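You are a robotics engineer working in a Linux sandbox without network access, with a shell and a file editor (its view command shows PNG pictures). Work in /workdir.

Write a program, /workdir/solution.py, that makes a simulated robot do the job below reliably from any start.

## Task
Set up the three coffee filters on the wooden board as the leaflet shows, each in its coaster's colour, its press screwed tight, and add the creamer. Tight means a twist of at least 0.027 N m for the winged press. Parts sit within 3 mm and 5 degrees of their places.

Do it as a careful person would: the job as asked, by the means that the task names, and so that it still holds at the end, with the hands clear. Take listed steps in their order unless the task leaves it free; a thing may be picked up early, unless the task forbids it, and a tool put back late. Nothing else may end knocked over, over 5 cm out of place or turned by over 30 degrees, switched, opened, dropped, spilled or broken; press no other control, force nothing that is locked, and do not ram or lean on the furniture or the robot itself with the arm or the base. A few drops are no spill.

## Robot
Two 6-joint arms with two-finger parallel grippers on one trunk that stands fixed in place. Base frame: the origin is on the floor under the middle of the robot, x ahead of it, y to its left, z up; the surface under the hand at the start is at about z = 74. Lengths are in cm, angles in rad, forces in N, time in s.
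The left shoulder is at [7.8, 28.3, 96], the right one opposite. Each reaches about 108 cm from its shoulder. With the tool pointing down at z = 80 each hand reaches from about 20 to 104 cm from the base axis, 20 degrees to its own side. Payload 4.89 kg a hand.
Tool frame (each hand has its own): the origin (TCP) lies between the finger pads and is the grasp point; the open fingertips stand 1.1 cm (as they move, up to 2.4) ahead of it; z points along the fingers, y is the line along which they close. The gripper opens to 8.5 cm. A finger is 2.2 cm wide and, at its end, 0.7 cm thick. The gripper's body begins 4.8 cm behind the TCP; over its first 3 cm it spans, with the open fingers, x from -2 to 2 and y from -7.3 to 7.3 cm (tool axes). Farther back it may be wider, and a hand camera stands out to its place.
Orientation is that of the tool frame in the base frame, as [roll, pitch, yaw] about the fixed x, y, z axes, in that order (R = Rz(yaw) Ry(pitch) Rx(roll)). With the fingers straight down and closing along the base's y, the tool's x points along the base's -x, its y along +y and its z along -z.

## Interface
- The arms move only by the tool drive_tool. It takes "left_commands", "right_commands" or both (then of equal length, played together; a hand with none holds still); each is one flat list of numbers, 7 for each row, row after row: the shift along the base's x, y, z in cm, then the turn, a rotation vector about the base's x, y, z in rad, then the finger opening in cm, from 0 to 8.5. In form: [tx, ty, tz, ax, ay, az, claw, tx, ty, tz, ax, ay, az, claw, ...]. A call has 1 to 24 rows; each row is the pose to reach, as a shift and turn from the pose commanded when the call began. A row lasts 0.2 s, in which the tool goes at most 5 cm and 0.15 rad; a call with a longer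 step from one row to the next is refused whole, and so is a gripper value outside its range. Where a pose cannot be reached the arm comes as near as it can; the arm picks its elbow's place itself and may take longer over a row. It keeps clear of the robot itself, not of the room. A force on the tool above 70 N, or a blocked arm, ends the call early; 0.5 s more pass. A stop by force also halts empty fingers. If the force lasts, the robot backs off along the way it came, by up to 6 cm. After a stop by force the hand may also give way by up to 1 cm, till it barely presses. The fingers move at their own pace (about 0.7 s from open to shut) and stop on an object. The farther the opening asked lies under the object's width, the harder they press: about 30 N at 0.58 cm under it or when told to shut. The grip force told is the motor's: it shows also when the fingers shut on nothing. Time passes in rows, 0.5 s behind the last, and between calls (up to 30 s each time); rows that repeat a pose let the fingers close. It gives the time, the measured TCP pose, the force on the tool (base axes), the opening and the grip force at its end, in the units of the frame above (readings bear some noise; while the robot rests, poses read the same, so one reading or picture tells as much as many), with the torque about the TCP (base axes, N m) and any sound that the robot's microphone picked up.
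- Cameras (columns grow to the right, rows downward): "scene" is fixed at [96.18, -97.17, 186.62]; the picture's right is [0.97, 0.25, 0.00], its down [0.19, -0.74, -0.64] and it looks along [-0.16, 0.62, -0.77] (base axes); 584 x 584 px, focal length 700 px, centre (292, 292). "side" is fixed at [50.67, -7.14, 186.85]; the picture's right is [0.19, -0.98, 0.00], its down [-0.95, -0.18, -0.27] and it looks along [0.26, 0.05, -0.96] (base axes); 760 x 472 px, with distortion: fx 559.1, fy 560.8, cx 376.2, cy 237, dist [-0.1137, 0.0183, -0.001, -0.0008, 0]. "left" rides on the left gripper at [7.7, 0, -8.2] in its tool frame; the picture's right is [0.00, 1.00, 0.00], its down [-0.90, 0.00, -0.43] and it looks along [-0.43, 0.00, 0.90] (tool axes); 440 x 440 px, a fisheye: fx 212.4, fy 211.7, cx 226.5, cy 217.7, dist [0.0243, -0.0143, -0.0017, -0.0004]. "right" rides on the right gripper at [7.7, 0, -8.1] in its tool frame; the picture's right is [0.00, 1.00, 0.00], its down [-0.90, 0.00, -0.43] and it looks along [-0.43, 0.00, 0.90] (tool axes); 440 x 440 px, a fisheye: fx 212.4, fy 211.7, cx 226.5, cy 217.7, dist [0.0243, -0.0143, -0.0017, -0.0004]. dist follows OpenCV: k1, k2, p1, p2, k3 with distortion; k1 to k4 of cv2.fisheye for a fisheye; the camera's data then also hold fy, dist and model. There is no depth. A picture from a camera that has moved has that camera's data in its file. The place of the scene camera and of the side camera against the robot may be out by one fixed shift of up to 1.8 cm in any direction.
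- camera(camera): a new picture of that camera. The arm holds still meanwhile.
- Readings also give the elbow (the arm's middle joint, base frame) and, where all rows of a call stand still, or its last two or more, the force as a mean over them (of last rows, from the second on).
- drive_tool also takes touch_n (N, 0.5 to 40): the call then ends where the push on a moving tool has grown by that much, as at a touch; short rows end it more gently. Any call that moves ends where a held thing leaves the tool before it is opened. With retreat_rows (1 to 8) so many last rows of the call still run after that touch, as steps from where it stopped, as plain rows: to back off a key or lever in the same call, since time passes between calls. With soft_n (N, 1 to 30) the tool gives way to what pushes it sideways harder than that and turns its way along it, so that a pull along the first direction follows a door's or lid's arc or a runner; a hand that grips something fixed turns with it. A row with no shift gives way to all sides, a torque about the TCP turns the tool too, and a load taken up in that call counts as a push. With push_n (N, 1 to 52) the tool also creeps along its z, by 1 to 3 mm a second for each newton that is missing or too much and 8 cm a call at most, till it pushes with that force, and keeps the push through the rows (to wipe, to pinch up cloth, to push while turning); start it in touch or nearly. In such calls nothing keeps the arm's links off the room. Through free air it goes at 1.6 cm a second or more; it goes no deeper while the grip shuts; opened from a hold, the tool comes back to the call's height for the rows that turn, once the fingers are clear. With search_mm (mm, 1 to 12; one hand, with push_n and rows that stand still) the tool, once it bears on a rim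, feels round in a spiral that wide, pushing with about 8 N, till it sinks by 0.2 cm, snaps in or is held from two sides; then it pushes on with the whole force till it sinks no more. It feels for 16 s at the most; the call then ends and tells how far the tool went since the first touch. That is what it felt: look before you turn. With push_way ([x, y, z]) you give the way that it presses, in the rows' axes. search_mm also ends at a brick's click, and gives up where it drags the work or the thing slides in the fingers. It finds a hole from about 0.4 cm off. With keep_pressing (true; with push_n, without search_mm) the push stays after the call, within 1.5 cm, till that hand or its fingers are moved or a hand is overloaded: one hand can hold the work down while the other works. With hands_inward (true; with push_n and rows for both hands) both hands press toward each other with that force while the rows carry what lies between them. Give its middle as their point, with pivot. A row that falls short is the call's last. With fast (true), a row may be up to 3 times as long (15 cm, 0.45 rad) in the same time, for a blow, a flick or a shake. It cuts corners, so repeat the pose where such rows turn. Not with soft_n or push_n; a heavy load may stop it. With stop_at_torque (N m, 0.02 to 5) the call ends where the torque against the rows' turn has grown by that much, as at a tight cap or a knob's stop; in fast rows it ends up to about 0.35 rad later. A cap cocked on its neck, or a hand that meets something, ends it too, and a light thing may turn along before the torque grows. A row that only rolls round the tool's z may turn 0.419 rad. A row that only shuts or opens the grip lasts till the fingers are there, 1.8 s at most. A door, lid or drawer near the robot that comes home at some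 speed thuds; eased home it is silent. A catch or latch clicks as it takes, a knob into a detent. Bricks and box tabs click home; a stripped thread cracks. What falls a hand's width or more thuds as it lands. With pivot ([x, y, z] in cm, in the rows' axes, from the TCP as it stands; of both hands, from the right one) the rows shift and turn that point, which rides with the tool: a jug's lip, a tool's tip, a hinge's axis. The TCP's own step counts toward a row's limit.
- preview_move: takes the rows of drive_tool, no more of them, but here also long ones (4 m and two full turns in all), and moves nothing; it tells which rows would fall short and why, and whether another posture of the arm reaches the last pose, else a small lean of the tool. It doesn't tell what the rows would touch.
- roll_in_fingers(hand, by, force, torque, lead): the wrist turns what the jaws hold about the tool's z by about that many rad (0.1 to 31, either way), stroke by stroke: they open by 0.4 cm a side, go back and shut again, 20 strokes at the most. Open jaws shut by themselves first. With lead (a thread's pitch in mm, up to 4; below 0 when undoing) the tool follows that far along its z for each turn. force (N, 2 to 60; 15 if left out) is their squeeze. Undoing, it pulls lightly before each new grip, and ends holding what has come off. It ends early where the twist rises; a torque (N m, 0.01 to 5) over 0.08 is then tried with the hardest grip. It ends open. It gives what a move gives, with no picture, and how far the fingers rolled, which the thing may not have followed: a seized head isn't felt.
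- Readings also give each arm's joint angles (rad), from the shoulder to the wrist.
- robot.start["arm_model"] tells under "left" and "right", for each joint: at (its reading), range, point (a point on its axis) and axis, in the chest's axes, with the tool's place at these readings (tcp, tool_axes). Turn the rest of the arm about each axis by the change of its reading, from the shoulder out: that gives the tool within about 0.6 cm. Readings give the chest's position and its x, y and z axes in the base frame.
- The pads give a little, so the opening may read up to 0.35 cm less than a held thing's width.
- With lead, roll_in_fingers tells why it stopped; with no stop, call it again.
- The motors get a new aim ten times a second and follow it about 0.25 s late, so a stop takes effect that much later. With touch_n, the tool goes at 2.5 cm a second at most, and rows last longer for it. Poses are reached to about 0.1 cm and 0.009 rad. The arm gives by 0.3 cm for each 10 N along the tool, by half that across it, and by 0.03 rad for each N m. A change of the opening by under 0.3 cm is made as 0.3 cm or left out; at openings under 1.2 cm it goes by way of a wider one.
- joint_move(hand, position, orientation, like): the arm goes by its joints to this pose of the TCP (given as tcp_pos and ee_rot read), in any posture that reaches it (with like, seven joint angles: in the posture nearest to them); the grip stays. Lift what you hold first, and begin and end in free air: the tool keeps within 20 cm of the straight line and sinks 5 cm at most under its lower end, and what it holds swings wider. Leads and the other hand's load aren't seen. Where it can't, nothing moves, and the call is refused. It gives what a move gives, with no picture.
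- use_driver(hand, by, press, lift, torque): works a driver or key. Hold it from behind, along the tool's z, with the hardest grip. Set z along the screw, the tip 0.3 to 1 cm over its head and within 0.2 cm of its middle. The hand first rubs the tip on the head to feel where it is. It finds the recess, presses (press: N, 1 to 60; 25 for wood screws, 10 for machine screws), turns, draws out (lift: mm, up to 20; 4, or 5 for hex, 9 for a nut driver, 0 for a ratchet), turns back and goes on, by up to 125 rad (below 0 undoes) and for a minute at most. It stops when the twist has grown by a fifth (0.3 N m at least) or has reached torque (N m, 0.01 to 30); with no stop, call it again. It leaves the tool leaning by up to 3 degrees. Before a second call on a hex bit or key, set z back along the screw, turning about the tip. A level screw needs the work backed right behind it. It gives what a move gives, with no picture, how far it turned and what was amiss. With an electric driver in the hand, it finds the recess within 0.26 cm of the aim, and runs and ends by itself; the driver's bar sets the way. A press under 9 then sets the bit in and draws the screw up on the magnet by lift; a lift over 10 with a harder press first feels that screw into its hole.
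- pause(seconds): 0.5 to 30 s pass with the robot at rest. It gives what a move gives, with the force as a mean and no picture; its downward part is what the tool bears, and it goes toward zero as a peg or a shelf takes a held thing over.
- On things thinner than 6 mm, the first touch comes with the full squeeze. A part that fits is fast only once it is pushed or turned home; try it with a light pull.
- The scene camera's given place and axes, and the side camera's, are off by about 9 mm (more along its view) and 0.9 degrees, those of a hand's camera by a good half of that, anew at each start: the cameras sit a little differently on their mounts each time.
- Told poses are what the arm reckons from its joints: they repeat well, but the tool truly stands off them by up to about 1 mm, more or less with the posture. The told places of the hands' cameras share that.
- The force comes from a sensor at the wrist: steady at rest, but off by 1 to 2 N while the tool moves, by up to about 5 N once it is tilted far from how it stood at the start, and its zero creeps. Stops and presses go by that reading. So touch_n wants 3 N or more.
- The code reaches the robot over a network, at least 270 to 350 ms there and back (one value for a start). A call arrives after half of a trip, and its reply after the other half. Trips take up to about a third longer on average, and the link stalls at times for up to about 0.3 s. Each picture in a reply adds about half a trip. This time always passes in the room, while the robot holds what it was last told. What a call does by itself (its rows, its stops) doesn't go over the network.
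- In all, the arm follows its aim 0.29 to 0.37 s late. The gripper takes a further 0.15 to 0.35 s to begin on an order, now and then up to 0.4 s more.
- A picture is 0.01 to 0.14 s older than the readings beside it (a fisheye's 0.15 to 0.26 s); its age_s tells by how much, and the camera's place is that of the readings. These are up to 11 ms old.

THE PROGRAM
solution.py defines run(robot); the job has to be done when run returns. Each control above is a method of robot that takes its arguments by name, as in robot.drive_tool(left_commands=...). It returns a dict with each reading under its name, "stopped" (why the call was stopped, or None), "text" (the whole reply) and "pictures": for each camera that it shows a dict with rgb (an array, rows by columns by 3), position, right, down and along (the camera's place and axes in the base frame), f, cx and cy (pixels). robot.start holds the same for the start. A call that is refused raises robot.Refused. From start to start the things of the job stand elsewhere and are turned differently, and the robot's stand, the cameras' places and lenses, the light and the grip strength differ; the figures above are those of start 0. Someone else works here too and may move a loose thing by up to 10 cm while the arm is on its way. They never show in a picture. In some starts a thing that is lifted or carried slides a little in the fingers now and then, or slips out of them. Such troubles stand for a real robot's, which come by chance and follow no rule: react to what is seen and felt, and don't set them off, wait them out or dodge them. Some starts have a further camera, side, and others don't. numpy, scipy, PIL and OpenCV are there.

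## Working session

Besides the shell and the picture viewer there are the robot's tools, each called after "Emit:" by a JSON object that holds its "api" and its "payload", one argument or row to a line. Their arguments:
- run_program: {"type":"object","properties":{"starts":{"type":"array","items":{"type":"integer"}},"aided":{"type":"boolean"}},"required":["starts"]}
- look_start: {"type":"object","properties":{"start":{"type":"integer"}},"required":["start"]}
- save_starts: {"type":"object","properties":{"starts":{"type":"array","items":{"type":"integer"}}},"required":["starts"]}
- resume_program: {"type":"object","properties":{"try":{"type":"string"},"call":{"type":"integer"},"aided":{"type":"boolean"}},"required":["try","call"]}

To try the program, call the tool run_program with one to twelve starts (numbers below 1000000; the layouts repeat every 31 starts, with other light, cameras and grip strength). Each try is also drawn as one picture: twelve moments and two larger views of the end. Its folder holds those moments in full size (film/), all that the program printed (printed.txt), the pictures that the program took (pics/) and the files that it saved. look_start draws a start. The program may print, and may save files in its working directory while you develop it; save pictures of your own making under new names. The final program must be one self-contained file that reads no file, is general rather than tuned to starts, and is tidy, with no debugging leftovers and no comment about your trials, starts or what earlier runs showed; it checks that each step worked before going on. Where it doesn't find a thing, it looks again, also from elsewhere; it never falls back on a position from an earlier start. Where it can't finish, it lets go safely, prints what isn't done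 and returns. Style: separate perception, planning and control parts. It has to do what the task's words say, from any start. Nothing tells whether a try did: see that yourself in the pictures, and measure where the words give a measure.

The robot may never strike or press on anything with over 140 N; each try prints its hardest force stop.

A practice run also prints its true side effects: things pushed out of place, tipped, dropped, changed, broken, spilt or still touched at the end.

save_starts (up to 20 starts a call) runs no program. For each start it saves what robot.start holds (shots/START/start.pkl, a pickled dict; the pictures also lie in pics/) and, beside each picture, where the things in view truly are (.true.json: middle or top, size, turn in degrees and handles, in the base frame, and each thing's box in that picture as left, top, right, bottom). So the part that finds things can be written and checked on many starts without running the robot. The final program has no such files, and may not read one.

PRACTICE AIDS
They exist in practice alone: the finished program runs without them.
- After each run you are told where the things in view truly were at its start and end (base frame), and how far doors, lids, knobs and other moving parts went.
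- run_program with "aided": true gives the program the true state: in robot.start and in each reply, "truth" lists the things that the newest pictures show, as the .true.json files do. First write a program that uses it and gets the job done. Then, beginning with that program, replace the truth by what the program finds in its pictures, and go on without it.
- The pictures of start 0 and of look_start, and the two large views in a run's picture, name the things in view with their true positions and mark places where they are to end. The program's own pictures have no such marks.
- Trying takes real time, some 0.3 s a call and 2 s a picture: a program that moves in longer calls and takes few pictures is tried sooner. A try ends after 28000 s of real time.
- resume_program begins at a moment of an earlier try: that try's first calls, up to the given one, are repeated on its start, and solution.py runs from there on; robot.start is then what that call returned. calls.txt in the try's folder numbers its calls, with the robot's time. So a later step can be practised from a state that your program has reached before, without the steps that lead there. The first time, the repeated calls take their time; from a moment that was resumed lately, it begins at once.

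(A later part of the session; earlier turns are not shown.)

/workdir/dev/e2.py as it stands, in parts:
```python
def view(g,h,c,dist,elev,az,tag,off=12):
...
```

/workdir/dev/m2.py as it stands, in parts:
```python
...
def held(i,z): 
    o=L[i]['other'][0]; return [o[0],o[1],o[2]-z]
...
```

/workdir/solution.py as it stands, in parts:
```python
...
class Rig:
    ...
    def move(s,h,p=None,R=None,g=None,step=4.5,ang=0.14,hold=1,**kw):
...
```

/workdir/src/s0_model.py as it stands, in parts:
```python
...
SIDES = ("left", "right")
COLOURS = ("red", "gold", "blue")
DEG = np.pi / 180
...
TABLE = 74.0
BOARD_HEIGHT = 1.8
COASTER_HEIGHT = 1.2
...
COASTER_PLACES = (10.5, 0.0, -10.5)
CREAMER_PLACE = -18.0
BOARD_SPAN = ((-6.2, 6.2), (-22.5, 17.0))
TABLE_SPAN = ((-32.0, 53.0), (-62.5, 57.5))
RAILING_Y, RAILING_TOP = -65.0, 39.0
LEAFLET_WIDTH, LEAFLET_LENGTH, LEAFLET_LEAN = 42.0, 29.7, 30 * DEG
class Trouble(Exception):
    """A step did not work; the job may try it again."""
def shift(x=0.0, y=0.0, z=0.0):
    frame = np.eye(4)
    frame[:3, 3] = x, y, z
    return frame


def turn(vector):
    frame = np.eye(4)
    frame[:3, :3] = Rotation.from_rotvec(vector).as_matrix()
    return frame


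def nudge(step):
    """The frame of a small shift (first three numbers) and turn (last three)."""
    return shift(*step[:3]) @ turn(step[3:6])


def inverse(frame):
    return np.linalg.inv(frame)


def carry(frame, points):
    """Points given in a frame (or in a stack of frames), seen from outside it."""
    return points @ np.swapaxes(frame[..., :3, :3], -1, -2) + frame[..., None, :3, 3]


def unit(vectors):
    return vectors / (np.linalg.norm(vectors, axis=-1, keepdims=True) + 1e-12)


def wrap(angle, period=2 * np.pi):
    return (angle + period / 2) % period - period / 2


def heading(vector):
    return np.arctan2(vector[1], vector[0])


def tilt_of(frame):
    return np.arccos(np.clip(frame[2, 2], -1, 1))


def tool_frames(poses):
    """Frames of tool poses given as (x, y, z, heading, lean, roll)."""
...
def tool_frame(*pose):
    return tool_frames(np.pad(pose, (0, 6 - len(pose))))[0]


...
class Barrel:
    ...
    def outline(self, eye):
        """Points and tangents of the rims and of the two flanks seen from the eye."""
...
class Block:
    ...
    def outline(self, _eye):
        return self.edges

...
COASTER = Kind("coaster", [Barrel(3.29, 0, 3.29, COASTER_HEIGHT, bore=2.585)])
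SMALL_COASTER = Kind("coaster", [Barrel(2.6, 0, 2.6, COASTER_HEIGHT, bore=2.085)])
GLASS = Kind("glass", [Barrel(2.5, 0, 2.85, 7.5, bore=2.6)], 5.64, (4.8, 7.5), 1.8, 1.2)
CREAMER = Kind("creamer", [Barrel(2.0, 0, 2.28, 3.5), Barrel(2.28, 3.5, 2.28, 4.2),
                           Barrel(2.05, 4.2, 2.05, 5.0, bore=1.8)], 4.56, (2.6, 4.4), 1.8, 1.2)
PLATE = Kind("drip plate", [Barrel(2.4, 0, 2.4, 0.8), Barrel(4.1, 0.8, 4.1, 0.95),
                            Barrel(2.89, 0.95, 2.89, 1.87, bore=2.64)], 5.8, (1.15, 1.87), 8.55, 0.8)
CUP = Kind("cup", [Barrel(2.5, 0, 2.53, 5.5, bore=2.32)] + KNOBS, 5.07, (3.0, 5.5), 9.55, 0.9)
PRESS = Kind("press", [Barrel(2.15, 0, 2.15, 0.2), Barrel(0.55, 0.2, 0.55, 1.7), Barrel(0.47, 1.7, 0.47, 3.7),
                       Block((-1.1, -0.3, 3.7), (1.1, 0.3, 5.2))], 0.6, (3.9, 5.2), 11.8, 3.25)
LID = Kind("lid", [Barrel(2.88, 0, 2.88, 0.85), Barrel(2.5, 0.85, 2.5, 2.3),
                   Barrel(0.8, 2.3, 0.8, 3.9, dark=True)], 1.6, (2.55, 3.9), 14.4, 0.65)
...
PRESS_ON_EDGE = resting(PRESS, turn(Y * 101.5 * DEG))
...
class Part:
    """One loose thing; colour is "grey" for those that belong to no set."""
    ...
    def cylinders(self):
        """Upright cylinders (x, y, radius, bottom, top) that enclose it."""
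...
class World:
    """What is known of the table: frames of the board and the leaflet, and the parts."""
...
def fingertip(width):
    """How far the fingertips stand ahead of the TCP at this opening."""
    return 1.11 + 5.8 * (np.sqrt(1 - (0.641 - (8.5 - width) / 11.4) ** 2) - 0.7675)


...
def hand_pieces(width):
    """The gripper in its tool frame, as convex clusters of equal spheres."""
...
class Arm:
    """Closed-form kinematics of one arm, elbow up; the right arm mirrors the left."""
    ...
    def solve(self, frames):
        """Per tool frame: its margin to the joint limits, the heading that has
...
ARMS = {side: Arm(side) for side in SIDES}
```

```bash
cd /workdir; cat > src/s2_planning.py <<'E'
from s0_model import *  # build: drop

# ============================================================================
# Planning
# ============================================================================

HEADINGS = np.arange(0, 360, 15) * DEG
LEANS = np.array([0, 15, -15, 25, -25, 35, -35, 42, -42, 49, -49, 56, -56, 63, -63]) * DEG
ROOMY = 2.0             # a gap from which more room is no better
TIGHT = 0.25            # the least gap that a pose may have
PAD_OVER_TABLE = 0.25
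APPROACH = 7.0          # how far from a grip the hand looks, and withdraws to
HOVER = 1.2             # the gap over a rim before a part is lowered into it
CAMERA = np.array([7.7, 0.0, -8.15])

# A part in the hand: its frame is in the tool frame.
Load = namedtuple("Load", "part frame")
# A way to take a part. A "firm" one is good enough to set the part up with.
Grip = namedtuple("Grip", "frame width cost firm")
# Where a part goes: its frame there but for the turn about the vertical, how far
# it sinks there, and the parts that bear it.
Goal = namedtuple("Goal", "spot rest sink bearers")
Transfer = namedtuple("Transfer", "side grip goal cost")


def opening_for(width):
    return min(8.5, width + 2.0)


def backed_off(frames, distance=APPROACH):
    """Tool frames withdrawn between straight up and straight back."""
    frames = np.array(frames)
    frames[..., :3, 3] += distance * unit(Z - frames[..., :3, 2])
    return frames


def over_table(frame, width):
    """The tool frame, raised as far as its pads need to stay off the table, and by how much."""
    pads = np.vstack([piece.centres for opening in (width, opening_for(width))
                      for piece in hand_pieces(opening) if piece.radius == 0])
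    rise = max(0.0, TABLE + PAD_OVER_TABLE - carry(frame, pads)[:, 2].min())
    return shift(z=rise) @ frame, rise


def band_grip(kind, lean, band=None):
    """The tool frame, in the part's, that centres the pads on the band where it is gripped."""
    low, high = band or kind.band
    frame = tool_frame(0, 0, 0, 0, lean)
    pad = carry(frame, np.array(list(itertools.product(
        np.linspace(-1.1, 1.1, 23), [0], fingertip(kind.width) - np.linspace(0, 3.75, 38)))))
    lowest = pad[:, 2].min()
    middle = pad[pad[:, 2] <= lowest + high - low, 0].mean()
    return shift(-middle, 0, low - lowest) @ frame


def upright_grips(part):
    kind = part.kind
    foot = shift(*part.frame[:3, 3]) @ turn(Z * heading(part.frame[:, 0]))
    for lean in LEANS:
        cost = (lean / (40 * DEG)) ** 2 * (2 if kind in (PLATE, LID) else 1) + 0.3 * (lean < 0)
        grip = band_grip(kind, lean)
        over_knobs = band_grip(kind, lean, (4.3, 5.5)) if kind is CUP else None
        for angle in (0, np.pi) if kind is PRESS else HEADINGS:
            if kind is CUP and abs(wrap(angle, np.pi)) > 31 * DEG:
                yield Grip(foot @ turn(Z * angle) @ over_knobs, kind.width, cost + 1.5, True)
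            else:
                yield Grip(foot @ turn(Z * angle) @ grip, kind.width, cost, True)


def lying_press_grips(part):
    """By the wing, to set it up; else by the stem, the disc or its two ends, to turn it round."""
    frame = part.frame
    if abs(frame[2, 0]) > 0.9:
        wing = frame if frame[2, 0] < 0 else frame @ turn(Z * np.pi)
        for lean, flip in itertools.product(np.array([42, 48, 54, 60, 64, 75, 88]) * DEG, (0, np.pi)):
            grip = wing @ band_grip(PRESS, lean) @ turn(Z * flip)
            yield Grip(over_table(grip, PRESS.width)[0], PRESS.width, 0.3 * abs(lean / (54 * DEG) - 1), lean < 65 * DEG)
    level = shift(*frame[:3, 3]) @ turn(Z * heading(frame[:, 2])) @ turn(Y * (tilt_of(frame) - 90 * DEG))
    holds = [(2.6, 0.96, 0, range(-60, 21, 10), (0, 15, -15, 28, -28), 0.5, 0.6),
             (0.1, 4.3, 0, range(10, 61, 10), (0, 15, -15), 0.4, 2.0),
             (2.6, 5.2, 90, range(-60, 61, 10), (0,), 1.2, 2.0)]
    for along, width, across, leans, rolls, slack, cost in holds:
        for lean, roll, flip in itertools.product(leans, rolls, (0, np.pi)):
            grip = (level @ shift(x=along) @ tool_frame(0, 0, 0, across * DEG, lean * DEG, roll * DEG)
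                    @ shift(z=1.0 - fingertip(width)) @ turn(Z * flip))
            grip, rise = over_table(grip, width)
            if rise <= slack:
                yield Grip(grip, width, cost + (roll / 20) ** 2 + (lean / 60) ** 2, False)


def grips_for(part):
    if part.upright:
        return list(upright_grips(part))
    return list(lying_press_grips(part)) if part.kind is PRESS else []


def densify(poses, step=1.5, angle=0.08):
    pieces = [poses[:1]]
    for a, b in zip(poses, poses[1:]):
        count = max(np.linalg.norm(b[:3] - a[:3]) / step, np.linalg.norm(b[3:] - a[3:]) / angle)
        pieces.append(np.linspace(a, b, int(count) + 2)[1:])
    return np.vstack(pieces)


def travel(a, b):
    """How long the way between poses is, in cm, a turn counted as the hand's time for it."""
    change = b - a
    return np.maximum(np.linalg.norm(change[..., :3], axis=-1), 30 * np.linalg.norm(change[..., 3:], axis=-1))


def crowding(gaps):
    return (np.maximum(ROOMY - gaps, 0) / ROOMY) ** 2


def body_spheres(side, frames, width):
    """Centres (per frame) and radii of the spheres of a hand and its arm; which are fingers; joint margins."""
    pieces = hand_pieces(width)
    counts = [len(piece.centres) for piece in pieces]
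    margin, _, arm = ARMS[side].solve(frames)
    centres = np.concatenate([carry(frames, np.vstack([piece.centres for piece in pieces])), arm], axis=1)
    radii = np.append(np.repeat([piece.radius for piece in pieces], counts), Arm.RADII)
    fingers = np.append(np.repeat([piece.finger for piece in pieces], counts), np.zeros(len(Arm.RADII), bool))
    return centres, radii, fingers, margin


class Planner:
    """Chooses hands, grips, viewpoints and ways that keep clear of everything known."""

    def __init__(self, world):
        self.world = world
        self.surveyed = False
        self.random = np.random.default_rng(0)

    def park(self, side):
        sign = ARMS[side].sign
        return tool_frame(42, 25 * sign, 103, 0)

    def fixed_gaps(self, centres):
        """Distances of points from the walls, the railing and the leaflet."""
        world = self.world
        local = carry(inverse(world.board), centres)
        x, y, z = np.moveaxis(local, -1, 0)
        wall = np.where(x > TABLE_SPAN[0][0] - 15, TABLE_SPAN[1][1] - 1.0 - y, np.inf)
        railing = np.maximum(y - RAILING_Y - 1.0, z - RAILING_TOP - 1.0)
        leaflet, spare = (world.leaflet, 0.5) if world.leaflet is not None else (world.board @ shift(x=25), 5.0)
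        x, y, z = np.moveaxis(carry(inverse(leaflet), centres), -1, 0)
        face = (z - 1.0) * np.sin(LEAFLET_LEAN) - x * np.cos(LEAFLET_LEAN)
        beyond = np.maximum([np.maximum(face, -1.0 - x), np.abs(y) - LEAFLET_WIDTH / 2,
                             z - 1.0 - LEAFLET_LENGTH * np.cos(LEAFLET_LEAN)], 0)
        sheet = np.linalg.norm(beyond, axis=0) - spare
        return np.min([wall, railing, sheet, TABLE_SPAN[0][1] - 1.0 - local[..., 0]], axis=0)

    def floor_gaps(self, centres):
        """Distances of points from the table, and from the board with its coasters."""
        local = carry(inverse(self.world.board), centres)
        low, high = np.transpose(BOARD_SPAN)
        outside = np.linalg.norm(np.maximum(np.maximum(low - local[..., :2], local[..., :2] - high), 0), axis=-1)
        height = local[..., 2] - (0.0 if self.surveyed else GLASS.height + 1.0)
        return height, np.hypot(outside, np.maximum(local[..., 2] - BOARD_HEIGHT - COASTER_HEIGHT, 0))

    def gaps(self, side, frames, width, load=None, touch=None, other=None, slack=0.0):
        """The least gap of arm, hand and load at each tool frame; negative where it cannot go.

        touch: for poses in contact, the parts that fingers and load may meet; they may then
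        come down to the table too. other: the other hand's frame, if it is not parked.
        """
        centres, radii, near, margin = body_spheres(side, frames, width)
        result = np.full(len(frames), -10.0)
        usable = margin >= -slack
        if not usable.any():
            return result
        frames, centres = frames[usable], centres[usable]
        hand_end = len(radii) - len(Arm.RADII)
        own = self.between(centres[:, hand_end - 5:hand_end], radii[hand_end - 5:hand_end],
                           centres[:, hand_end:hand_end + Arm.WRIST], Arm.RADII[:Arm.WRIST])
        opposite = SIDES[1 - SIDES.index(side)]
        their, their_radii = body_spheres(opposite, (self.park(opposite) if other is None else other)[None], 8.5)[:2]
        large, their_large = radii > 0.8, their_radii > 0.8
        mutual = self.between(centres[:, large], radii[large], their[:, their_large], their_radii[their_large]) - 3.0
        if load is not None:
            points = carry(frames @ load.frame, load.part.kind.corners[::2])
            centres = np.concatenate([centres, points], axis=1)
            radii = np.append(radii, np.zeros(points.shape[1]))
            near = np.append(near, np.ones(points.shape[1], bool))
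        table, board = self.floor_gaps(centres)
        if touch is not None:
            table[:, near] = np.where(table[:, near] - radii[near] > -0.2, np.inf, -1.0)
            board[:, len(their_radii):] = np.inf
        gap = np.min([self.fixed_gaps(centres), table, board], axis=0) - radii
        for part in self.world.parts:
            if load is not None and part is load.part:
                continue
            close = np.abs(centres - part.middle).max(-1) < radii + 8.5
            if touch is not None and part in touch:
                close &= ~near
            points, sizes = centres[close], np.broadcast_to(radii, close.shape)[close]
            for x, y, radius, bottom, top in part.cylinders() if len(points) else ():
                out = np.hypot(points[:, 0] - x, points[:, 1] - y) - radius
                up = np.maximum(points[:, 2] - top, bottom - points[:, 2])
                distance = np.hypot(np.maximum(out, 0), np.maximum(up, 0)) + np.minimum(np.maximum(out, up), 0)
                gap[close] = np.minimum(gap[close], distance - sizes)
        result[usable] = np.min([gap.min(1), own, mutual], axis=0)
        return result

    @staticmethod
    def between(centres, radii, others, other_radii):
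        distance = np.linalg.norm(centres[:, :, None] - others[:, None], axis=-1)
        return (distance - radii[:, None] - other_radii).min((1, 2))

    def stroke_costs(self, side, starts, ends, width, load=None, touch=None):
        """How crowded and stretched straight moves without a turn are; infinite where they cannot be made."""
        least = np.full(len(starts), np.inf)
        for share in (0.0, 1.0, 0.33, 0.67):
            open_ = least > TIGHT
            if open_.any():
                frames = starts[open_] + share * (ends[open_] - starts[open_])
                least[open_] = np.minimum(least[open_], self.gaps(side, frames, width, load, touch))
        margin = np.minimum(ARMS[side].solve(starts)[0], ARMS[side].solve(ends)[0])
        return np.where(least > TIGHT, 5 * crowding(least) + np.maximum(1 - margin / 0.25, 0), np.inf)

    def route(self, side, start, goal, width, load=None, other=None):
        """Poses to pass through from one tool frame to another in free air, or None."""
        a, b = ARMS[side].poses(np.array([start, goal]))
        least = min(TIGHT, self.gaps(side, start[None], width, load, other=other, slack=0.1)[0] - 0.1)
        up = np.eye(6)[2]
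        rises = (0, 3, 7, 12, 18)
        ways = [np.array([a, a + first * up, b + last * up, b]) for first in rises for last in rises]
        best, best_cost = None, np.inf
        for _ in range(4):
            for way in sorted(ways, key=lambda way: travel(way[:-1], way[1:]).sum()):
                length = travel(way[:-1], way[1:]).sum()
                if length >= best_cost:
                    break
                gaps = self.gaps(side, tool_frames(densify(way)), width, load, other=other, slack=0.07)
                cost = length + 25 * crowding(gaps).sum()
                if gaps.min() >= max(least, -3.0) and cost < best_cost:
                    best, best_cost = way, cost
            if best is not None:
                return best
            ways = [self.detour(side, a, b) for _ in range(25)]
        return None

    def detour(self, side, a, b):
        """A way with a random bend towards the free air in front of the robot."""
        via = a + self.random.uniform() * (b - a)
        via[:3] += self.random.uniform(0, 1) * (np.array([58, 12 * ARMS[side].sign, 102]) - via[:3])
        via[:3] += self.random.normal(0, 5, 3)
        first, last = self.random.choice([0, 3, 7, 12], 2)
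        return np.array([a, a + first * np.eye(6)[2], via, b + last * np.eye(6)[2], b])

    def viewpoints(self, side, point, distance, start, slant=0.0, direction=None):
        """Tool frames whose camera has the point in clear view from that far, the best first.

        slant: the wished angle of the view from the vertical; direction: its wished heading.
        """
        sight = np.array([-np.sin(14 * DEG), 0, np.cos(14 * DEG)])
        frames = tool_frames(np.array([(0, 0, 0, angle, lean, 0) for angle in HEADINGS
                                       for lean in np.arange(-50, 51, 10) * DEG]))
        frames[:, :3, 3] = point - carry(frames, (CAMERA + distance * sight)[None])[:, 0]
        looks = frames[:, :3, :3] @ sight
        poses = ARMS[side].poses(frames)
        cost = (np.abs(np.arccos(-looks[:, 2]) - slant) / (15 * DEG)
                + travel(ARMS[side].poses(start[None]), poses) / 40)
        if direction is not None:
            cost += np.abs(wrap(poses[:, 3] - direction)) / (15 * DEG)
        gaps = self.gaps(side, frames, 8.5)
        cost = np.where(gaps > 1.5, cost + 3 * crowding(gaps / 2), np.inf)
        return [(cost[i], frames[i]) for i in np.argsort(cost) if np.isfinite(cost[i])]

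    def placings(self, side, load, width, goal, start):
        """Costs and tool frames for putting a held part down at a goal, the best first."""
        frames = np.array([goal.spot @ turn(Z * angle) @ goal.rest @ inverse(load.frame) for angle in HEADINGS])
        cost = (self.stroke_costs(side, frames, shift(z=goal.sink + HOVER) @ frames, width, load, goal.bearers)
                + self.stroke_costs(side, frames, backed_off(frames), opening_for(width), None,
                                    (*goal.bearers, load.part)))
        poses = ARMS[side].poses(frames)
        cost += travel(ARMS[side].poses(start[None]), poses) / 80 + (poses[:, 4] / (80 * DEG)) ** 2
        return [(cost[i], frames[i]) for i in np.argsort(cost) if np.isfinite(cost[i])]

    def pickings(self, side, part, grips):
        """Costs of taking a part with each of the grips, the best first."""
        options = []
        for width in {grip.width for grip in grips}:
            alike = [grip for grip in grips if grip.width == width]
            frames = np.array([grip.frame for grip in alike])
            cost = self.stroke_costs(side, frames, backed_off(frames), opening_for(width), None, (part,))
            fit = np.isfinite(cost)
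            if fit.any():
                cost[fit] += self.stroke_costs(side, frames[fit], shift(z=3.0) @ frames[fit], width, None, (part,))
            twist = np.abs(ARMS[side].poses(frames)[:, 3]) / 5
            options += [(c + t + grip.cost, grip) for c, t, grip in zip(cost, twist, alike) if np.isfinite(c)]
        return sorted(options, key=lambda option: option[0])

    def transfer(self, part, goals, busy=None, firm=True):
        """The best hand and grip for taking a part to one of the goals, or None.

        busy: the hand that is out already, and so a little better to use.
        """
        grips = [grip for grip in grips_for(part) if grip.firm or not firm]
        options = sorted(((cost + 0.4 * (side != busy), side, grip) for side in SIDES
                          for cost, grip in self.pickings(side, part, grips)), key=lambda option: option[0])
        found = []
        for cost, side, grip in options[:80]:
            if found and cost + 0.5 > min(transfer.cost for transfer, _ in found):
                break
            load = Load(part, inverse(grip.frame) @ part.frame)
            for goal in goals:
                found += [(Transfer(side, grip, goal, cost + more), frame)
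                          for more, frame in self.placings(side, load, grip.width, goal, grip.frame)[:1]]
        for transfer, frame in sorted(found, key=lambda entry: entry[0].cost)[:4]:
            side, grip = transfer.side, transfer.grip
            load = Load(part, inverse(grip.frame) @ part.frame)
            hover = shift(z=transfer.goal.sink + HOVER) @ frame
            if self.route(side, shift(z=3.0) @ grip.frame, hover, grip.width, load) is not None:
                return transfer
        return None

    def free_spots(self, part):
        """Clear places on the table in front of the board, nearest to the part first."""
        spots = []
        for x, y in itertools.product((-20, -14), range(-36, 31, 6)):
            spot = self.world.board @ shift(x, y)
            room = min((np.linalg.norm(other.middle[:2] - spot[:2, 3]) - other.kind.radius
                        for other in self.world.parts if other is not part), default=99.0)
            if room > part.kind.radius + 3.0:
                spots.append((np.linalg.norm(spot[:2, 3] - part.middle[:2]) + abs(y) - 3 * min(room, 12), spot))
        return [spot for _, spot in sorted(spots, key=lambda entry: entry[0])]
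E
cat > dev/plan_test.py <<'E'
import sys,time,pickle; sys.path[:0]=['/workdir/src','/workdir/tmp']
from s2_planning import *
from stats import truth
np.set_printoptions(precision=1,suppress=True,linewidth=200)
KIND={'glass':GLASS,'plate':PLATE,'cup':CUP,'lid':LID,'creamer':CREAMER,'press':PRESS}
def parts_of(T):
    out=[]
    for t in T:
        w=t['name'].split(); k=KIND.get(w[-1])
        if k is None: continue
        f=shift(*t['centre'][:2],TABLE)@turn(Z*t['yaw']*DEG)
        if k is PRESS and t['tilt']>45: f=f@PRESS_ON_EDGE
        out.append(Part(k,w[0] if w[0] in COLOURS else 'grey',f))
    return out
E
cat tmp/mont.py | head -20; ls tmp; python3 - <<'E'
import json
J=json.load(open('/workdir/shots/0/pics/000_scene.true.json')); print(J.keys()); print({k:v for k,v in J.items() if k!='things'})
E
```

```text
import pickle,sys,numpy as np,cv2
def load(s): return pickle.load(open(f'shots/{s}/start.pkl','rb'))
for k in range(0,36,6):
    ims=[]
    for s in range(k,k+6):
        d=load(s); im=d['pictures']['scene']['rgb'].copy()
        cv2.putText(im,str(s)+' '+','.join(d['pictures'].keys()),(5,20),0,0.6,(255,255,0),2)
        ims.append(cv2.resize(im,(584,584)))
    m=np.vstack([np.hstack(ims[:3]),np.hstack(ims[3:])])
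    cv2.imwrite(f'tmp/scene_{k}.png',m[:,:,::-1])
for s in range(40):
    d=load(s)
    print(s,[(c,p['rgb'].shape[:2],np.round(p['position']).tolist(),p['f']) for c,p in d['pictures'].items() if c in('scene','side')],d['left_tcp_pos'],d['right_tcp_pos'],d['chest position'])
KL.pkl
a.png
mont.py
mount9_left.npy
mount9_right.npy
scatter.png
scene_0.png
scene_12.png
scene_18.png
scene_24.png
scene_30.png
scene_6.png
stats.py
dict_keys(['time_s', 'things'])
{'time_s': 0.0}
```

```bash
cd /workdir; cat > src/s3_control.py <<'E'
from s2_planning import *  # build: drop

# ============================================================================
# Control
# ============================================================================

ROW_SHIFT, ROW_TURN, MOST_ROWS = 4.5, 0.13, 23


class Slipped(Trouble):
    """The fingers no longer hold the part."""


class Rig:
    """The robot's hands and hand cameras, with a check after every move."""

    def __init__(self, robot):
        self.robot, self.state = robot, robot.start
        self.opening = {side: min(8.5, self.width(side)) for side in SIDES}
        self.held = dict.fromkeys(SIDES)

    def frame(self, side):
        frame = shift(*self.state[f"{side}_tcp_pos"])
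        frame[:3, :3] = Rotation.from_euler("xyz", self.state[f"{side}_ee_rot"]).as_matrix()
        return frame

    def width(self, side):
        return self.state[f"{side}_grip_width"]

    def force(self, side):
        return np.array(self.state[f"{side}_force"])

    def twist(self, side):
        return self.state[f"{side}_torque"][2]

    def photograph(self, side):
        return self.robot.camera(camera=side)["pictures"][side]

    def drive(self, side, frames, **options):
        """One call through the tool frames. Tells whether it ended at a touch or a twist asked for."""
        start = self.frame(side)
        frames = np.array(frames)
        rows = np.column_stack([frames[:, :3, 3] - start[:3, 3],
                                Rotation.from_matrix(frames[:, :3, :3] @ start[:3, :3].T).as_rotvec(),
                                np.full(len(frames), self.opening[side])])
        try:
            self.state = self.robot.drive_tool(**{f"{side}_commands": rows.ravel().tolist()}, **options)
        except self.robot.Refused as refusal:
            raise Trouble(f"a move was refused: {refusal}") from refusal
        stopped = self.state["stopped"] or ""
        if self.held[side] is not None and ("left the tool" in stopped or not self.holds(side)):
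            self.held[side] = None
            raise Slipped("it slipped out of the fingers")
        if stopped and "as was asked" not in stopped:
            raise Trouble(stopped)
        return bool(stopped)

    def holds(self, side):
        return self.state[f"{side}_grip_force"] > 8 and self.width(side) > self.opening[side] + 0.25

    def follow(self, side, poses, pace=1.0):
        """Goes through the poses in free air, easing in and out of each leg."""
        calls = [[]]
        for a, b in zip(poses, poses[1:]):
            steps = max(np.linalg.norm(b[:3] - a[:3]) / ROW_SHIFT, np.linalg.norm(b[3:] - a[3:]) / ROW_TURN) / pace
            if steps < 0.01:
                continue
            legs = np.linspace(a, b, int(steps / (MOST_ROWS - 4)) + 2)
            count = int(steps / (len(legs) - 1)) + 3
            speeds = np.minimum(np.minimum(np.arange(count), np.arange(count)[::-1]) * 0.4 + 0.35, 1)
            while speeds.max() / speeds.sum() * steps / (len(legs) - 1) > 1:
                speeds = np.insert(speeds, count // 2, 1.0)
            for first, last in zip(legs, legs[1:]):
                if len(calls[-1]) + len(speeds) > MOST_ROWS:
                    calls.append([])
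                calls[-1] += list(first + np.cumsum(speeds)[:, None] / speeds.sum() * (last - first))
        for rows in filter(None, calls):
            self.drive(side, tool_frames(np.array(rows + rows[-1:])))
            error = inverse(tool_frames(rows[-1])[0]) @ self.frame(side)
            if np.linalg.norm(error[:3, 3]) > 0.8 or Rotation.from_matrix(error[:3, :3]).magnitude() > 4 * DEG:
                raise Trouble("the arm fell short of a pose")

    def shift_to(self, side, goal, pace=0.6):
        """A straight move in free air."""
        self.follow(side, ARMS[side].poses(np.array([self.frame(side), goal])), pace)

    def feel_to(self, side, goal, step=0.45, touch=4.0):
        """A slow straight move that ends at a touch. Tells whether it did."""
        a, b = ARMS[side].poses(np.array([self.frame(side), goal]))
        rows = densify(np.array([a, b]), step, 0.03)[1:]
        for first in range(0, len(rows), MOST_ROWS):
            if self.drive(side, tool_frames(rows[first:first + MOST_ROWS]), touch_n=touch):
                return True
        return False

    def open_to(self, side, opening):
        self.held[side] = None
        if abs(opening - self.opening[side]) > 0.01:
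            self.opening[side] = opening
            self.drive(side, [self.frame(side)])

    def close_on(self, side, width):
        """Shuts the fingers on something that thick, or raises."""
        self.open_to(side, max(0.0, width - 0.8))
        if not self.holds(side) or abs(self.width(side) - width) > 0.5:
            found = self.width(side)
            self.open_to(side, opening_for(max(width, found)))
            raise Trouble(f"the fingers shut to {found:.1f} cm, not to {width:.1f} cm")
        self.held[side] = width
E
cat > src/s1_perception.py <<'E'
from s0_model import *  # build: drop

# ============================================================================
# Perception
# ============================================================================

BALL = unit(np.array([way for way in itertools.product((-1.0, 0.0, 1.0), repeat=3) if any(way)])) * 1.05
FIELD = 57 * DEG


def ramp(values, low, high):
    return np.clip((values - low) / (high - low), 0, 1)


def sample(image, pixels):
    """The image at pixel positions of any shape (..., 2); zero outside it."""
    grid = pixels.reshape(-1, pixels.shape[-2], 2).astype(np.float32)
    return cv2.remap(image, grid[..., 0], grid[..., 1], cv2.INTER_LINEAR).reshape(pixels.shape[:-1] + image.shape[2:])


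class Picture:
    """A hand camera's picture, with what in it is robot and how each pixel's colour differs from the table's."""

    def __init__(self, data, mount, robot_pieces):
        self.focal, self.centre = np.array([data["f"], data["fy"]]), np.array([data["cx"], data["cy"]])
        self.distortion = np.append(np.asarray(data["dist"])[::-1], 1.0)
        self.told = shift(*data["position"])
        self.told[:3, :3] = np.column_stack([data["right"], data["down"], data["along"]])
        self.remount(mount)
        self.shape = data["rgb"].shape[:2]
        offsets = (np.dstack(np.meshgrid(*map(np.arange, self.shape[::-1]))) - self.centre) / self.focal
        angles = np.linspace(0, 1.6, 400)
        angle = np.interp(np.linalg.norm(offsets, axis=-1), angles * np.polyval(self.distortion, angles ** 2), angles)
        self.rays = np.dstack([unit(offsets) * np.sin(angle)[..., None], np.cos(angle)])
        robot = self.silhouette([(centres[:, None] + radius * BALL).reshape(-1, 3) for centres, radius in robot_pieces])
        self.clear = (angle < FIELD) & (cv2.dilate(robot, np.ones((7, 7))) == 0)
        self.read_colours(data["rgb"].astype(np.float32) + 3)

    def remount(self, mount):
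        self.frame = self.told @ mount
        self.back, self.eye = inverse(self.frame), self.frame[:3, 3]

    def lens(self, points):
        """Pixels of points given in the camera's frame."""
        angle = np.arctan2(np.linalg.norm(points[..., :2], axis=-1), points[..., 2])
        radius = angle * np.polyval(self.distortion, np.minimum(angle, 1.2) ** 2)
        return unit(points[..., :2]) * radius[..., None] * self.focal + self.centre

    def project(self, points):
        return self.lens(points @ self.back[:3, :3].T + self.back[:3, 3])

    def ground(self, height=TABLE):
        """Where each pixel's ray meets a level; very far away for those that do not."""
        rays = self.rays @ self.frame[:3, :3].T
        return self.eye + rays * ((height - self.eye[2]) / np.minimum(rays[..., 2], -1e-3))[..., None]

    def silhouette(self, clouds):
        """The pixels that convex clouds of points cover."""
        mask = np.zeros(self.shape, np.uint8)
        for cloud in clouds:
            local = carry(self.back, cloud)
            local = local[unit(local)[:, 2] > np.cos(85 * DEG)]
            if len(local) > 2:
                cv2.fillConvexPoly(mask, cv2.convexHull(np.round(self.lens(local) * 16).astype(np.int32)), 1, shift=4)
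        return mask

    def read_colours(self, rgb):
        smooth = np.log(cv2.GaussianBlur(rgb, (0, 0), 1.0))
        logs = np.dstack([smooth[..., 0] - smooth[..., 1], smooth[..., 2] - smooth[..., 1], smooth.mean(-1)])
        x, y, _ = np.moveaxis(self.ground(), -1, 0)
        wood = logs[self.clear & (np.abs(x - 72) < 27) & (np.abs(y) < 55)]
        wood = wood if len(wood) > 500 else logs[self.clear]
        table = np.median(wood[wood[:, 2] >= np.median(wood[:, 2])], axis=0)
        self.image = cv2.GaussianBlur(rgb, (0, 0), 0.6) / np.float32(np.exp(table[2]))
        red, blue, self.light = np.moveaxis(logs - table, -1, 0)
        self.tints = {"red": ramp(red, 0.2, 0.4) * ramp(blue, -0.55, -0.3),
                      "gold": ramp(-blue, 0.25, 0.45),
                      "blue": ramp(blue - red, 0.8, 1.1)}


Fit = namedtuple("Fit", "values support count")


def fit_edges(place, start, spread, reaches):
    """Moves outlines onto the edges in pictures.

    place(values) lists (picture, usable pixels, kind, the shape's frame in the camera's).
    spread: how far each value is expected to lie from its start. reaches: how far, in pixels,
    each round looks for an edge. The support is the share of the outlines that met one.
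    """
    values, prior = np.array(start, float), np.diag(1 / np.array(spread, float) ** 2)
    for reach in reaches:
        varied = [place(values + step) for step in 1e-4 * np.eye(len(values))]
        slopes, offsets, weights = [np.zeros((0, len(values)))], [np.zeros(0)], [np.zeros(0)]
        for index, (picture, usable, kind, frame) in enumerate(place(values)):
            points, tangents = kind.outline(inverse(frame)[:3, 3])
            pixels = picture.lens(carry(frame, points))
            seen = sample(usable.view(np.uint8), pixels) > 0
            if not seen.any():
                continue
            points, tangents, pixels = points[seen], tangents[seen], pixels[seen]
            normals = unit(picture.lens(carry(frame, points + 0.01 * tangents)) - pixels)[:, ::-1] * [-1, 1]
            offset, weight = nearest_edges(picture.image, pixels, normals, reach)
            slopes.append(np.column_stack([((picture.lens(carry(other[index][3], points)) - pixels) * normals).sum(1)
                                           for other in varied]) / 1e-4)
            offsets.append(offset)
            weights.append(weight)
        slope, offset, weight = map(np.concatenate, (slopes, offsets, weights))
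        values += np.linalg.solve(slope.T @ (slope * weight[:, None]) + prior,
                                  slope.T @ (weight * offset) - prior @ (values - start))
    return Fit(values, weight.mean() if len(weight) else 0.0, len(weight))


def nearest_edges(image, pixels, normals, reach):
    """Offsets along the normals to the best edge nearby, and how much to trust each."""
    steps = np.arange(-3 * reach - 1, 3 * reach + 1.01, 0.25)
    profiles = sample(image, pixels[:, None] + steps[:, None] * normals[:, None])
    change = np.linalg.norm(profiles[:, 6:] - profiles[:, :-6], axis=2)
    peaks = change[:, 1:-1] * ((change[:, 1:-1] >= change[:, 2:]) & (change[:, 1:-1] > change[:, :-2]))
    steps = steps[4:-4]
    scores = peaks ** 2 / (peaks ** 2 + 0.12 ** 2) * np.exp(-(steps / reach) ** 2 / 2)
    return steps[scores.argmax(1)], scores.max(1)


def find_coasters(picture):
    """The board's frame and the colours of its three large coasters in their order, or None."""
    cell = 0.25
    xs, ys = np.arange(50, 100, cell), np.arange(-45, 45, cell)
    pixels = picture.project(np.dstack([*np.meshgrid(xs, ys, indexing="ij"),
                                        np.full((len(xs), len(ys)), TABLE + BOARD_HEIGHT + COASTER_HEIGHT)]))
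    radius = np.hypot(*np.meshgrid(*[np.arange(-20, 21) * cell] * 2))
    ring, hole, round_it = (radius > 2.5) & (radius < 3.3), radius < 1.5, (radius > 4.2) & (radius < 5)
    template = ring / ring.sum() - hole / hole.sum() - round_it / round_it.sum()
    scores = {colour: cv2.dilate(cv2.filter2D(sample(picture.tints[colour] * picture.clear, pixels), -1, template),
                                 np.ones((3, 3))) for colour in COLOURS}
    best = (0.35, None)
    for angle, order in itertools.product(np.arange(-12, 13, 2) * DEG, itertools.permutations(COLOURS)):
        along = np.array([-np.sin(angle), np.cos(angle)]) / cell
        row = [np.roll(scores[colour], np.round(-place * along).astype(int), (0, 1))
               for colour, place in zip(order, COASTER_PLACES)]
        total = (np.min(row, axis=0) + np.mean(row, axis=0)) / 2
        i, j = np.unravel_index(total.argmax(), total.shape)
        if total[i, j] > best[0]:
            best = (total[i, j], (shift(xs[i], ys[j], TABLE) @ turn(Z * angle), order))
    return best[1]


def calibrate(pictures, board):
    """The true mounts of the hand cameras and the board's frame, from views of the coasters."""
    sides = list(pictures)
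    coasters = [(COASTER, y) for y in COASTER_PLACES] + [(SMALL_COASTER, CREAMER_PLACE)]

    def unpack(values):
        return (board @ shift(*values[:2]) @ turn(Z * values[2]),
                {side: nudge(values[3 + 6 * i:]) for i, side in enumerate(sides)})

    def place(values):
        frame, mounts = unpack(values)
        seen = [(picture, inverse(picture.told @ mounts[side]) @ frame) for side in sides for picture in pictures[side]]
        return [(picture, picture.clear, kind, local @ shift(0, y, BOARD_HEIGHT))
                for picture, local in seen for kind, y in coasters]

    spread = [1.0, 1.0, 0.05] + ([0.4] * 3 + [0.008] * 3) * len(sides)
    fit = fit_edges(place, np.zeros(len(spread)), spread, (9, 9, 7, 7, 5, 5, 3, 3, 2, 1.5, 1, 1))
    return (*unpack(fit.values), fit.support)
E
cat > src/s4_job.py <<'E'
from s1_perception import *  # build: drop
from s3_control import *  # build: drop

# ============================================================================
# The job
# ============================================================================

# Views of the coasters that show how a hand camera sits: slant, and heading from the arm's own.
CALIBRATION_VIEWS = ((0, 0), (0, 75), (35, 30), (35, -35), (0, -75))
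# Points of the table, from the middle coaster, that each hand looks at to find the parts.
SURVEY_POINTS = {"left": ((-12, 16), (-8, 40), (18, 40), (14, 14)),
                 "right": ((14, -14), (22, -42), (-8, -45), (-12, -18))}


class Job:
    def __init__(self, robot):
        self.rig, self.world = Rig(robot), World()
        self.planner = Planner(self.world)
        self.mounts = {side: np.eye(4) for side in SIDES}
        self.loads = dict.fromkeys(SIDES)
        self.busy = None

    # ---- moving and looking ------------------------------------------------

    def use(self, side):
        """Makes this hand the one that works; the other one leaves the table."""
        other = SIDES[1 - SIDES.index(side)]
        if np.linalg.norm((self.rig.frame(other) - self.planner.park(other))[:3]) > 1.0:
            self.go(other, self.planner.park(other))
        self.busy = side

    def go(self, side, goal):
        load = self.loads[side]
        way = self.planner.route(side, self.rig.frame(side), goal, max(self.rig.width(side), self.rig.opening[side]),
                                 load, self.rig.frame(SIDES[1 - SIDES.index(side)]))
        if way is None:
            raise Trouble("there is no clear way")
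        self.rig.follow(side, way, 1.0 if load is None else 0.7)

    def look(self, side):
        pieces = []
        for hand in SIDES:
            frame = self.rig.frame(hand)
            own = hand_pieces(self.rig.width(hand))
            pieces += [(carry(frame, piece.centres), piece.radius) for piece in (own[:-3] if hand == side else own)]
            arm = ARMS[hand].solve(frame[None])[2][0]
            pieces += [(centre[None], radius + 0.5) for centre, radius in zip(arm, Arm.RADII)]
        return Picture(self.rig.photograph(side), self.mounts[side], pieces)

    def look_at(self, side, point, distance, slant=0.0, direction=None):
        self.use(side)
        self.rig.open_to(side, 8.5)
        for _, frame in self.planner.viewpoints(side, point, distance, self.rig.frame(side), slant, direction)[:1]:
            self.go(side, frame)
            return self.look(side)
        raise Trouble("there is no place to look from")

    # ---- getting to know the table -----------------------------------------

    def find_board(self):
        for side in SIDES:
            start = self.rig.frame(side)
            self.rig.shift_to(side, tool_frame(min(start[0, 3], 60), np.clip(start[1, 3], -25, 25), 103), 1.0)
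        self.rig.shift_to("left", self.planner.park("left"), 1.0)
        for x, y, angle in ((70, -5, 0), (68, -5, 40), (74, -15, 0), (62, 5, 20)):
            self.rig.shift_to("right", tool_frame(x, y, 100, angle * DEG), 1.0)
            found = find_coasters(self.look("right"))
            if found:
                self.world.board, self.world.colours = found
                return
        raise Trouble("the board with its coasters is not to be seen")

    def get_bearings(self):
        self.find_board()
        row = carry(self.world.board, np.array([[0, -3.5, BOARD_HEIGHT + COASTER_HEIGHT]]))[0]
        rings, views = {}, {}
        for side in SIDES[::-1]:
            own = -25 * ARMS[side].sign
            rings[side] = [self.look_at(side, row, 24, slant * DEG, (own + angle) * DEG)
                           for slant, angle in CALIBRATION_VIEWS]
            views[side] = [self.look_at(side, (self.world.board @ shift(*point))[:3, 3], 34)
                           for point in SURVEY_POINTS[side]]
        self.world.board, self.mounts, support = calibrate(rings, self.world.board)
        print(self.world.board[:2, 3], heading(self.world.board[:, 0]), self.world.colours, support)


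def run(robot):
    Job(robot).get_bearings()
E
cat > src/s9_debug.py <<'E'
from s4_job import *  # build: drop
import pickle as _pickle, time as _time
_run, _look, _photo = run, Job.look, Rig.photograph
_LOG = []


def _photograph(self, side):
    reply = self.robot.camera(camera=side)
    self.last_truth = reply.get("truth")
    self.last_data = reply["pictures"][side]
    return self.last_data


def _logged_look(self, side):
    picture = _look(self, side)
    record = dict(side=side, data=dict(self.rig.last_data), truth=self.rig.last_truth, mount=self.mounts[side],
                  frames={s: self.rig.frame(s) for s in SIDES}, widths={s: self.rig.width(s) for s in SIDES},
                  board=self.world.board, time=self.rig.state["time_s"], index=len(_LOG),
                  parts=[(p.kind.name, p.colour, p.frame, p.placed) for p in self.world.parts], leaflet=self.world.leaflet,
                  load=None if self.loads[side] is None else (self.loads[side].part.kind.name, self.loads[side].frame))
    _LOG.append(None)
    with open("log.pkl", "ab") as f:
        _pickle.dump(record, f)
    return picture


Rig.photograph, Job.look = _photograph, _logged_look


def run(robot):
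    _run(robot)
    print("cpu", round(_time.process_time(), 1))
E
cat > build.py <<'E'
import sys,glob,re
files=sorted(glob.glob('/workdir/src/s[0-8]*.py'))+([] if 'final' in sys.argv else ['/workdir/src/s9_debug.py'])+[a for a in sys.argv[1:] if a.endswith('.py')]
parts=[''.join(l for l in open(f) if '# build: drop' not in l).strip('\n') for f in files]
open('/workdir/solution.py','w').write('\n\n\n'.join(parts)+'\n')
print(sum(p.count('\n') for p in parts),'lines')
E
python3 build.py
cat > dev/mock.py <<'E'
"""kinematic mock of the robot for dry runs"""
import sys,pickle; sys.path[:0]=['/workdir/src','/workdir/tmp','/workdir/dev']
from s4_job import *
class Mock:
    class Refused(Exception): pass
    def __init__(s,n):
        s.start=pickle.load(open(f'/workdir/shots/{n}/start.pkl','rb')); s.st=dict(s.start); s.st['stopped']=None; s.calls=0
    def drive_tool(s,left_commands=None,right_commands=None,**kw):
        side='left' if left_commands else 'right'; r=np.array(left_commands or right_commands).reshape(-1,7)
        assert len(r)<=24
        d=np.diff(np.vstack([np.zeros(7),r]),axis=0); assert np.linalg.norm(d[:,:3],axis=1).max()<=5 and np.linalg.norm(d[:,3:6],axis=1).max()<=.15,d
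        st=dict(s.st); st[side+'_tcp_pos']=list(st[side+'_tcp_pos']+r[-1,:3])
        st[side+'_ee_rot']=list((Rotation.from_rotvec(r[-1,3:6])*Rotation.from_euler('xyz',st[side+'_ee_rot'])).as_euler('xyz'))
        st[side+'_grip_width']=r[-1,6]; st['time_s']+=.2*len(r)+.9; s.st=st; s.calls+=1; return st
    def camera(s,camera): return {'pictures':s.start['pictures']}
if __name__=='__main__':
    import s4_job,time
    np.set_printoptions(precision=1,suppress=True,linewidth=200)
    for y0 in(-9.5,6):
        s4_job.find_coasters=lambda p:(shift(73,y0,74),COLOURS)
        s4_job.calibrate=lambda r,b:(b,{},0)
        m=Mock(0); j=Job(m); ol=j.look
        def look(side): 
            print(side,ARMS[side].poses(j.rig.frame(side)[None])[0]/[1,1,1,DEG,DEG,DEG],round(m.st['time_s'])); return ol(side)
        j.look=look; t=time.time(); j.get_bearings(); print('cpu',time.time()-t)
E
python3 dev/mock.py
```

```text
1036 lines
right [ 70.  -5. 100.   0.  -0.  -0.] 9
right [ 76.9 -10.8  91.6  30.  -10.   -0. ] 12
right [ 71.8  -8.7  91.6 105.  -10.   -0. ] 15
right [ 71.3 -15.9  91.9  60.   20.   -0. ] 18
right [ 69.7 -12.1  91.9 -15.   20.   -0. ] 22
right [ 76.2 -16.2  91.6 -45.  -10.   -0. ] 25
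right [ 88.  -27.2  98.6 -75.  -10.   -0. ] 27
right [  93.1  -54.8   98.6 -120.   -10.     0. ] 30
right [ 66.  -58.2  98.6 -75.  -10.   -0. ] 33
right [ 62.  -31.2  98.6 -75.  -10.   -0. ] 36
left [ 74.6 -13.9  92.1 -30.   -0.   -0. ] 44
left [ 76.2  -9.8  91.6  45.  -10.    0. ] 47
left [ 69.6 -13.   91.9  -0.   20.   -0. ] 50
left [ 71.3 -10.1  91.9 -60.   20.    0. ] 54
left [  72.5  -14.8   92.1 -105.    -0.    -0. ] 56
left [ 62.    2.8  98.6 -75.  -10.   -0. ] 59
left [ 65.   22.5  97.5 -90.  -20.    0. ] 62
left [  90.    26.8   98.6 -105.   -10.    -0. ] 64
left [  83.7    2.6   98.6 -150.   -10.     0. ] 67
[73.  -9.5] 0.0 ('red', 'gold', 'blue') 0
cpu 1.7657854557037354
right [ 70.  -5. 100.   0.  -0.  -0.] 9
right [ 76.9   4.7  91.6  30.  -10.   -0. ] 12
right [ 71.8   6.8  91.6 105.  -10.   -0. ] 15
right [71.3 -0.4 91.9 60.  20.  -0. ] 18
right [ 69.7   3.4  91.9 -15.   20.   -0. ] 22
right [ 76.2  -0.7  91.6 -45.  -10.   -0. ] 25
right [ 88.  -11.7  98.6 -75.  -10.   -0. ] 27
right [  93.1  -39.3   98.6 -120.   -10.     0. ] 30
right [ 66.  -42.7  98.6 -75.  -10.   -0. ] 33
right [ 62.  -15.7  98.6 -75.  -10.   -0. ] 36
left [ 76.9   0.3  91.6 -30.  -10.    0. ] 43
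left [ 76.2   5.7  91.6  45.  -10.    0. ] 47
left [69.6  2.5 91.9 -0.  20.   0. ] 50
left [ 71.3   5.4  91.9 -60.   20.    0. ] 53
left [  71.8   -1.8   91.6 -105.   -10.     0. ] 56
left [ 62.   18.3  98.6 -75.  -10.   -0. ] 59
left [ 65.   42.2  98.6 -90.  -10.    0. ] 62
left [  88.3   43.3   98.6 -135.   -10.    -0. ] 65
left [  83.3   19.    98.6 -165.   -10.    -0. ] 67
[73.  6.] 0.0 ('red', 'gold', 'blue') 0
cpu 1.428144931793213
```

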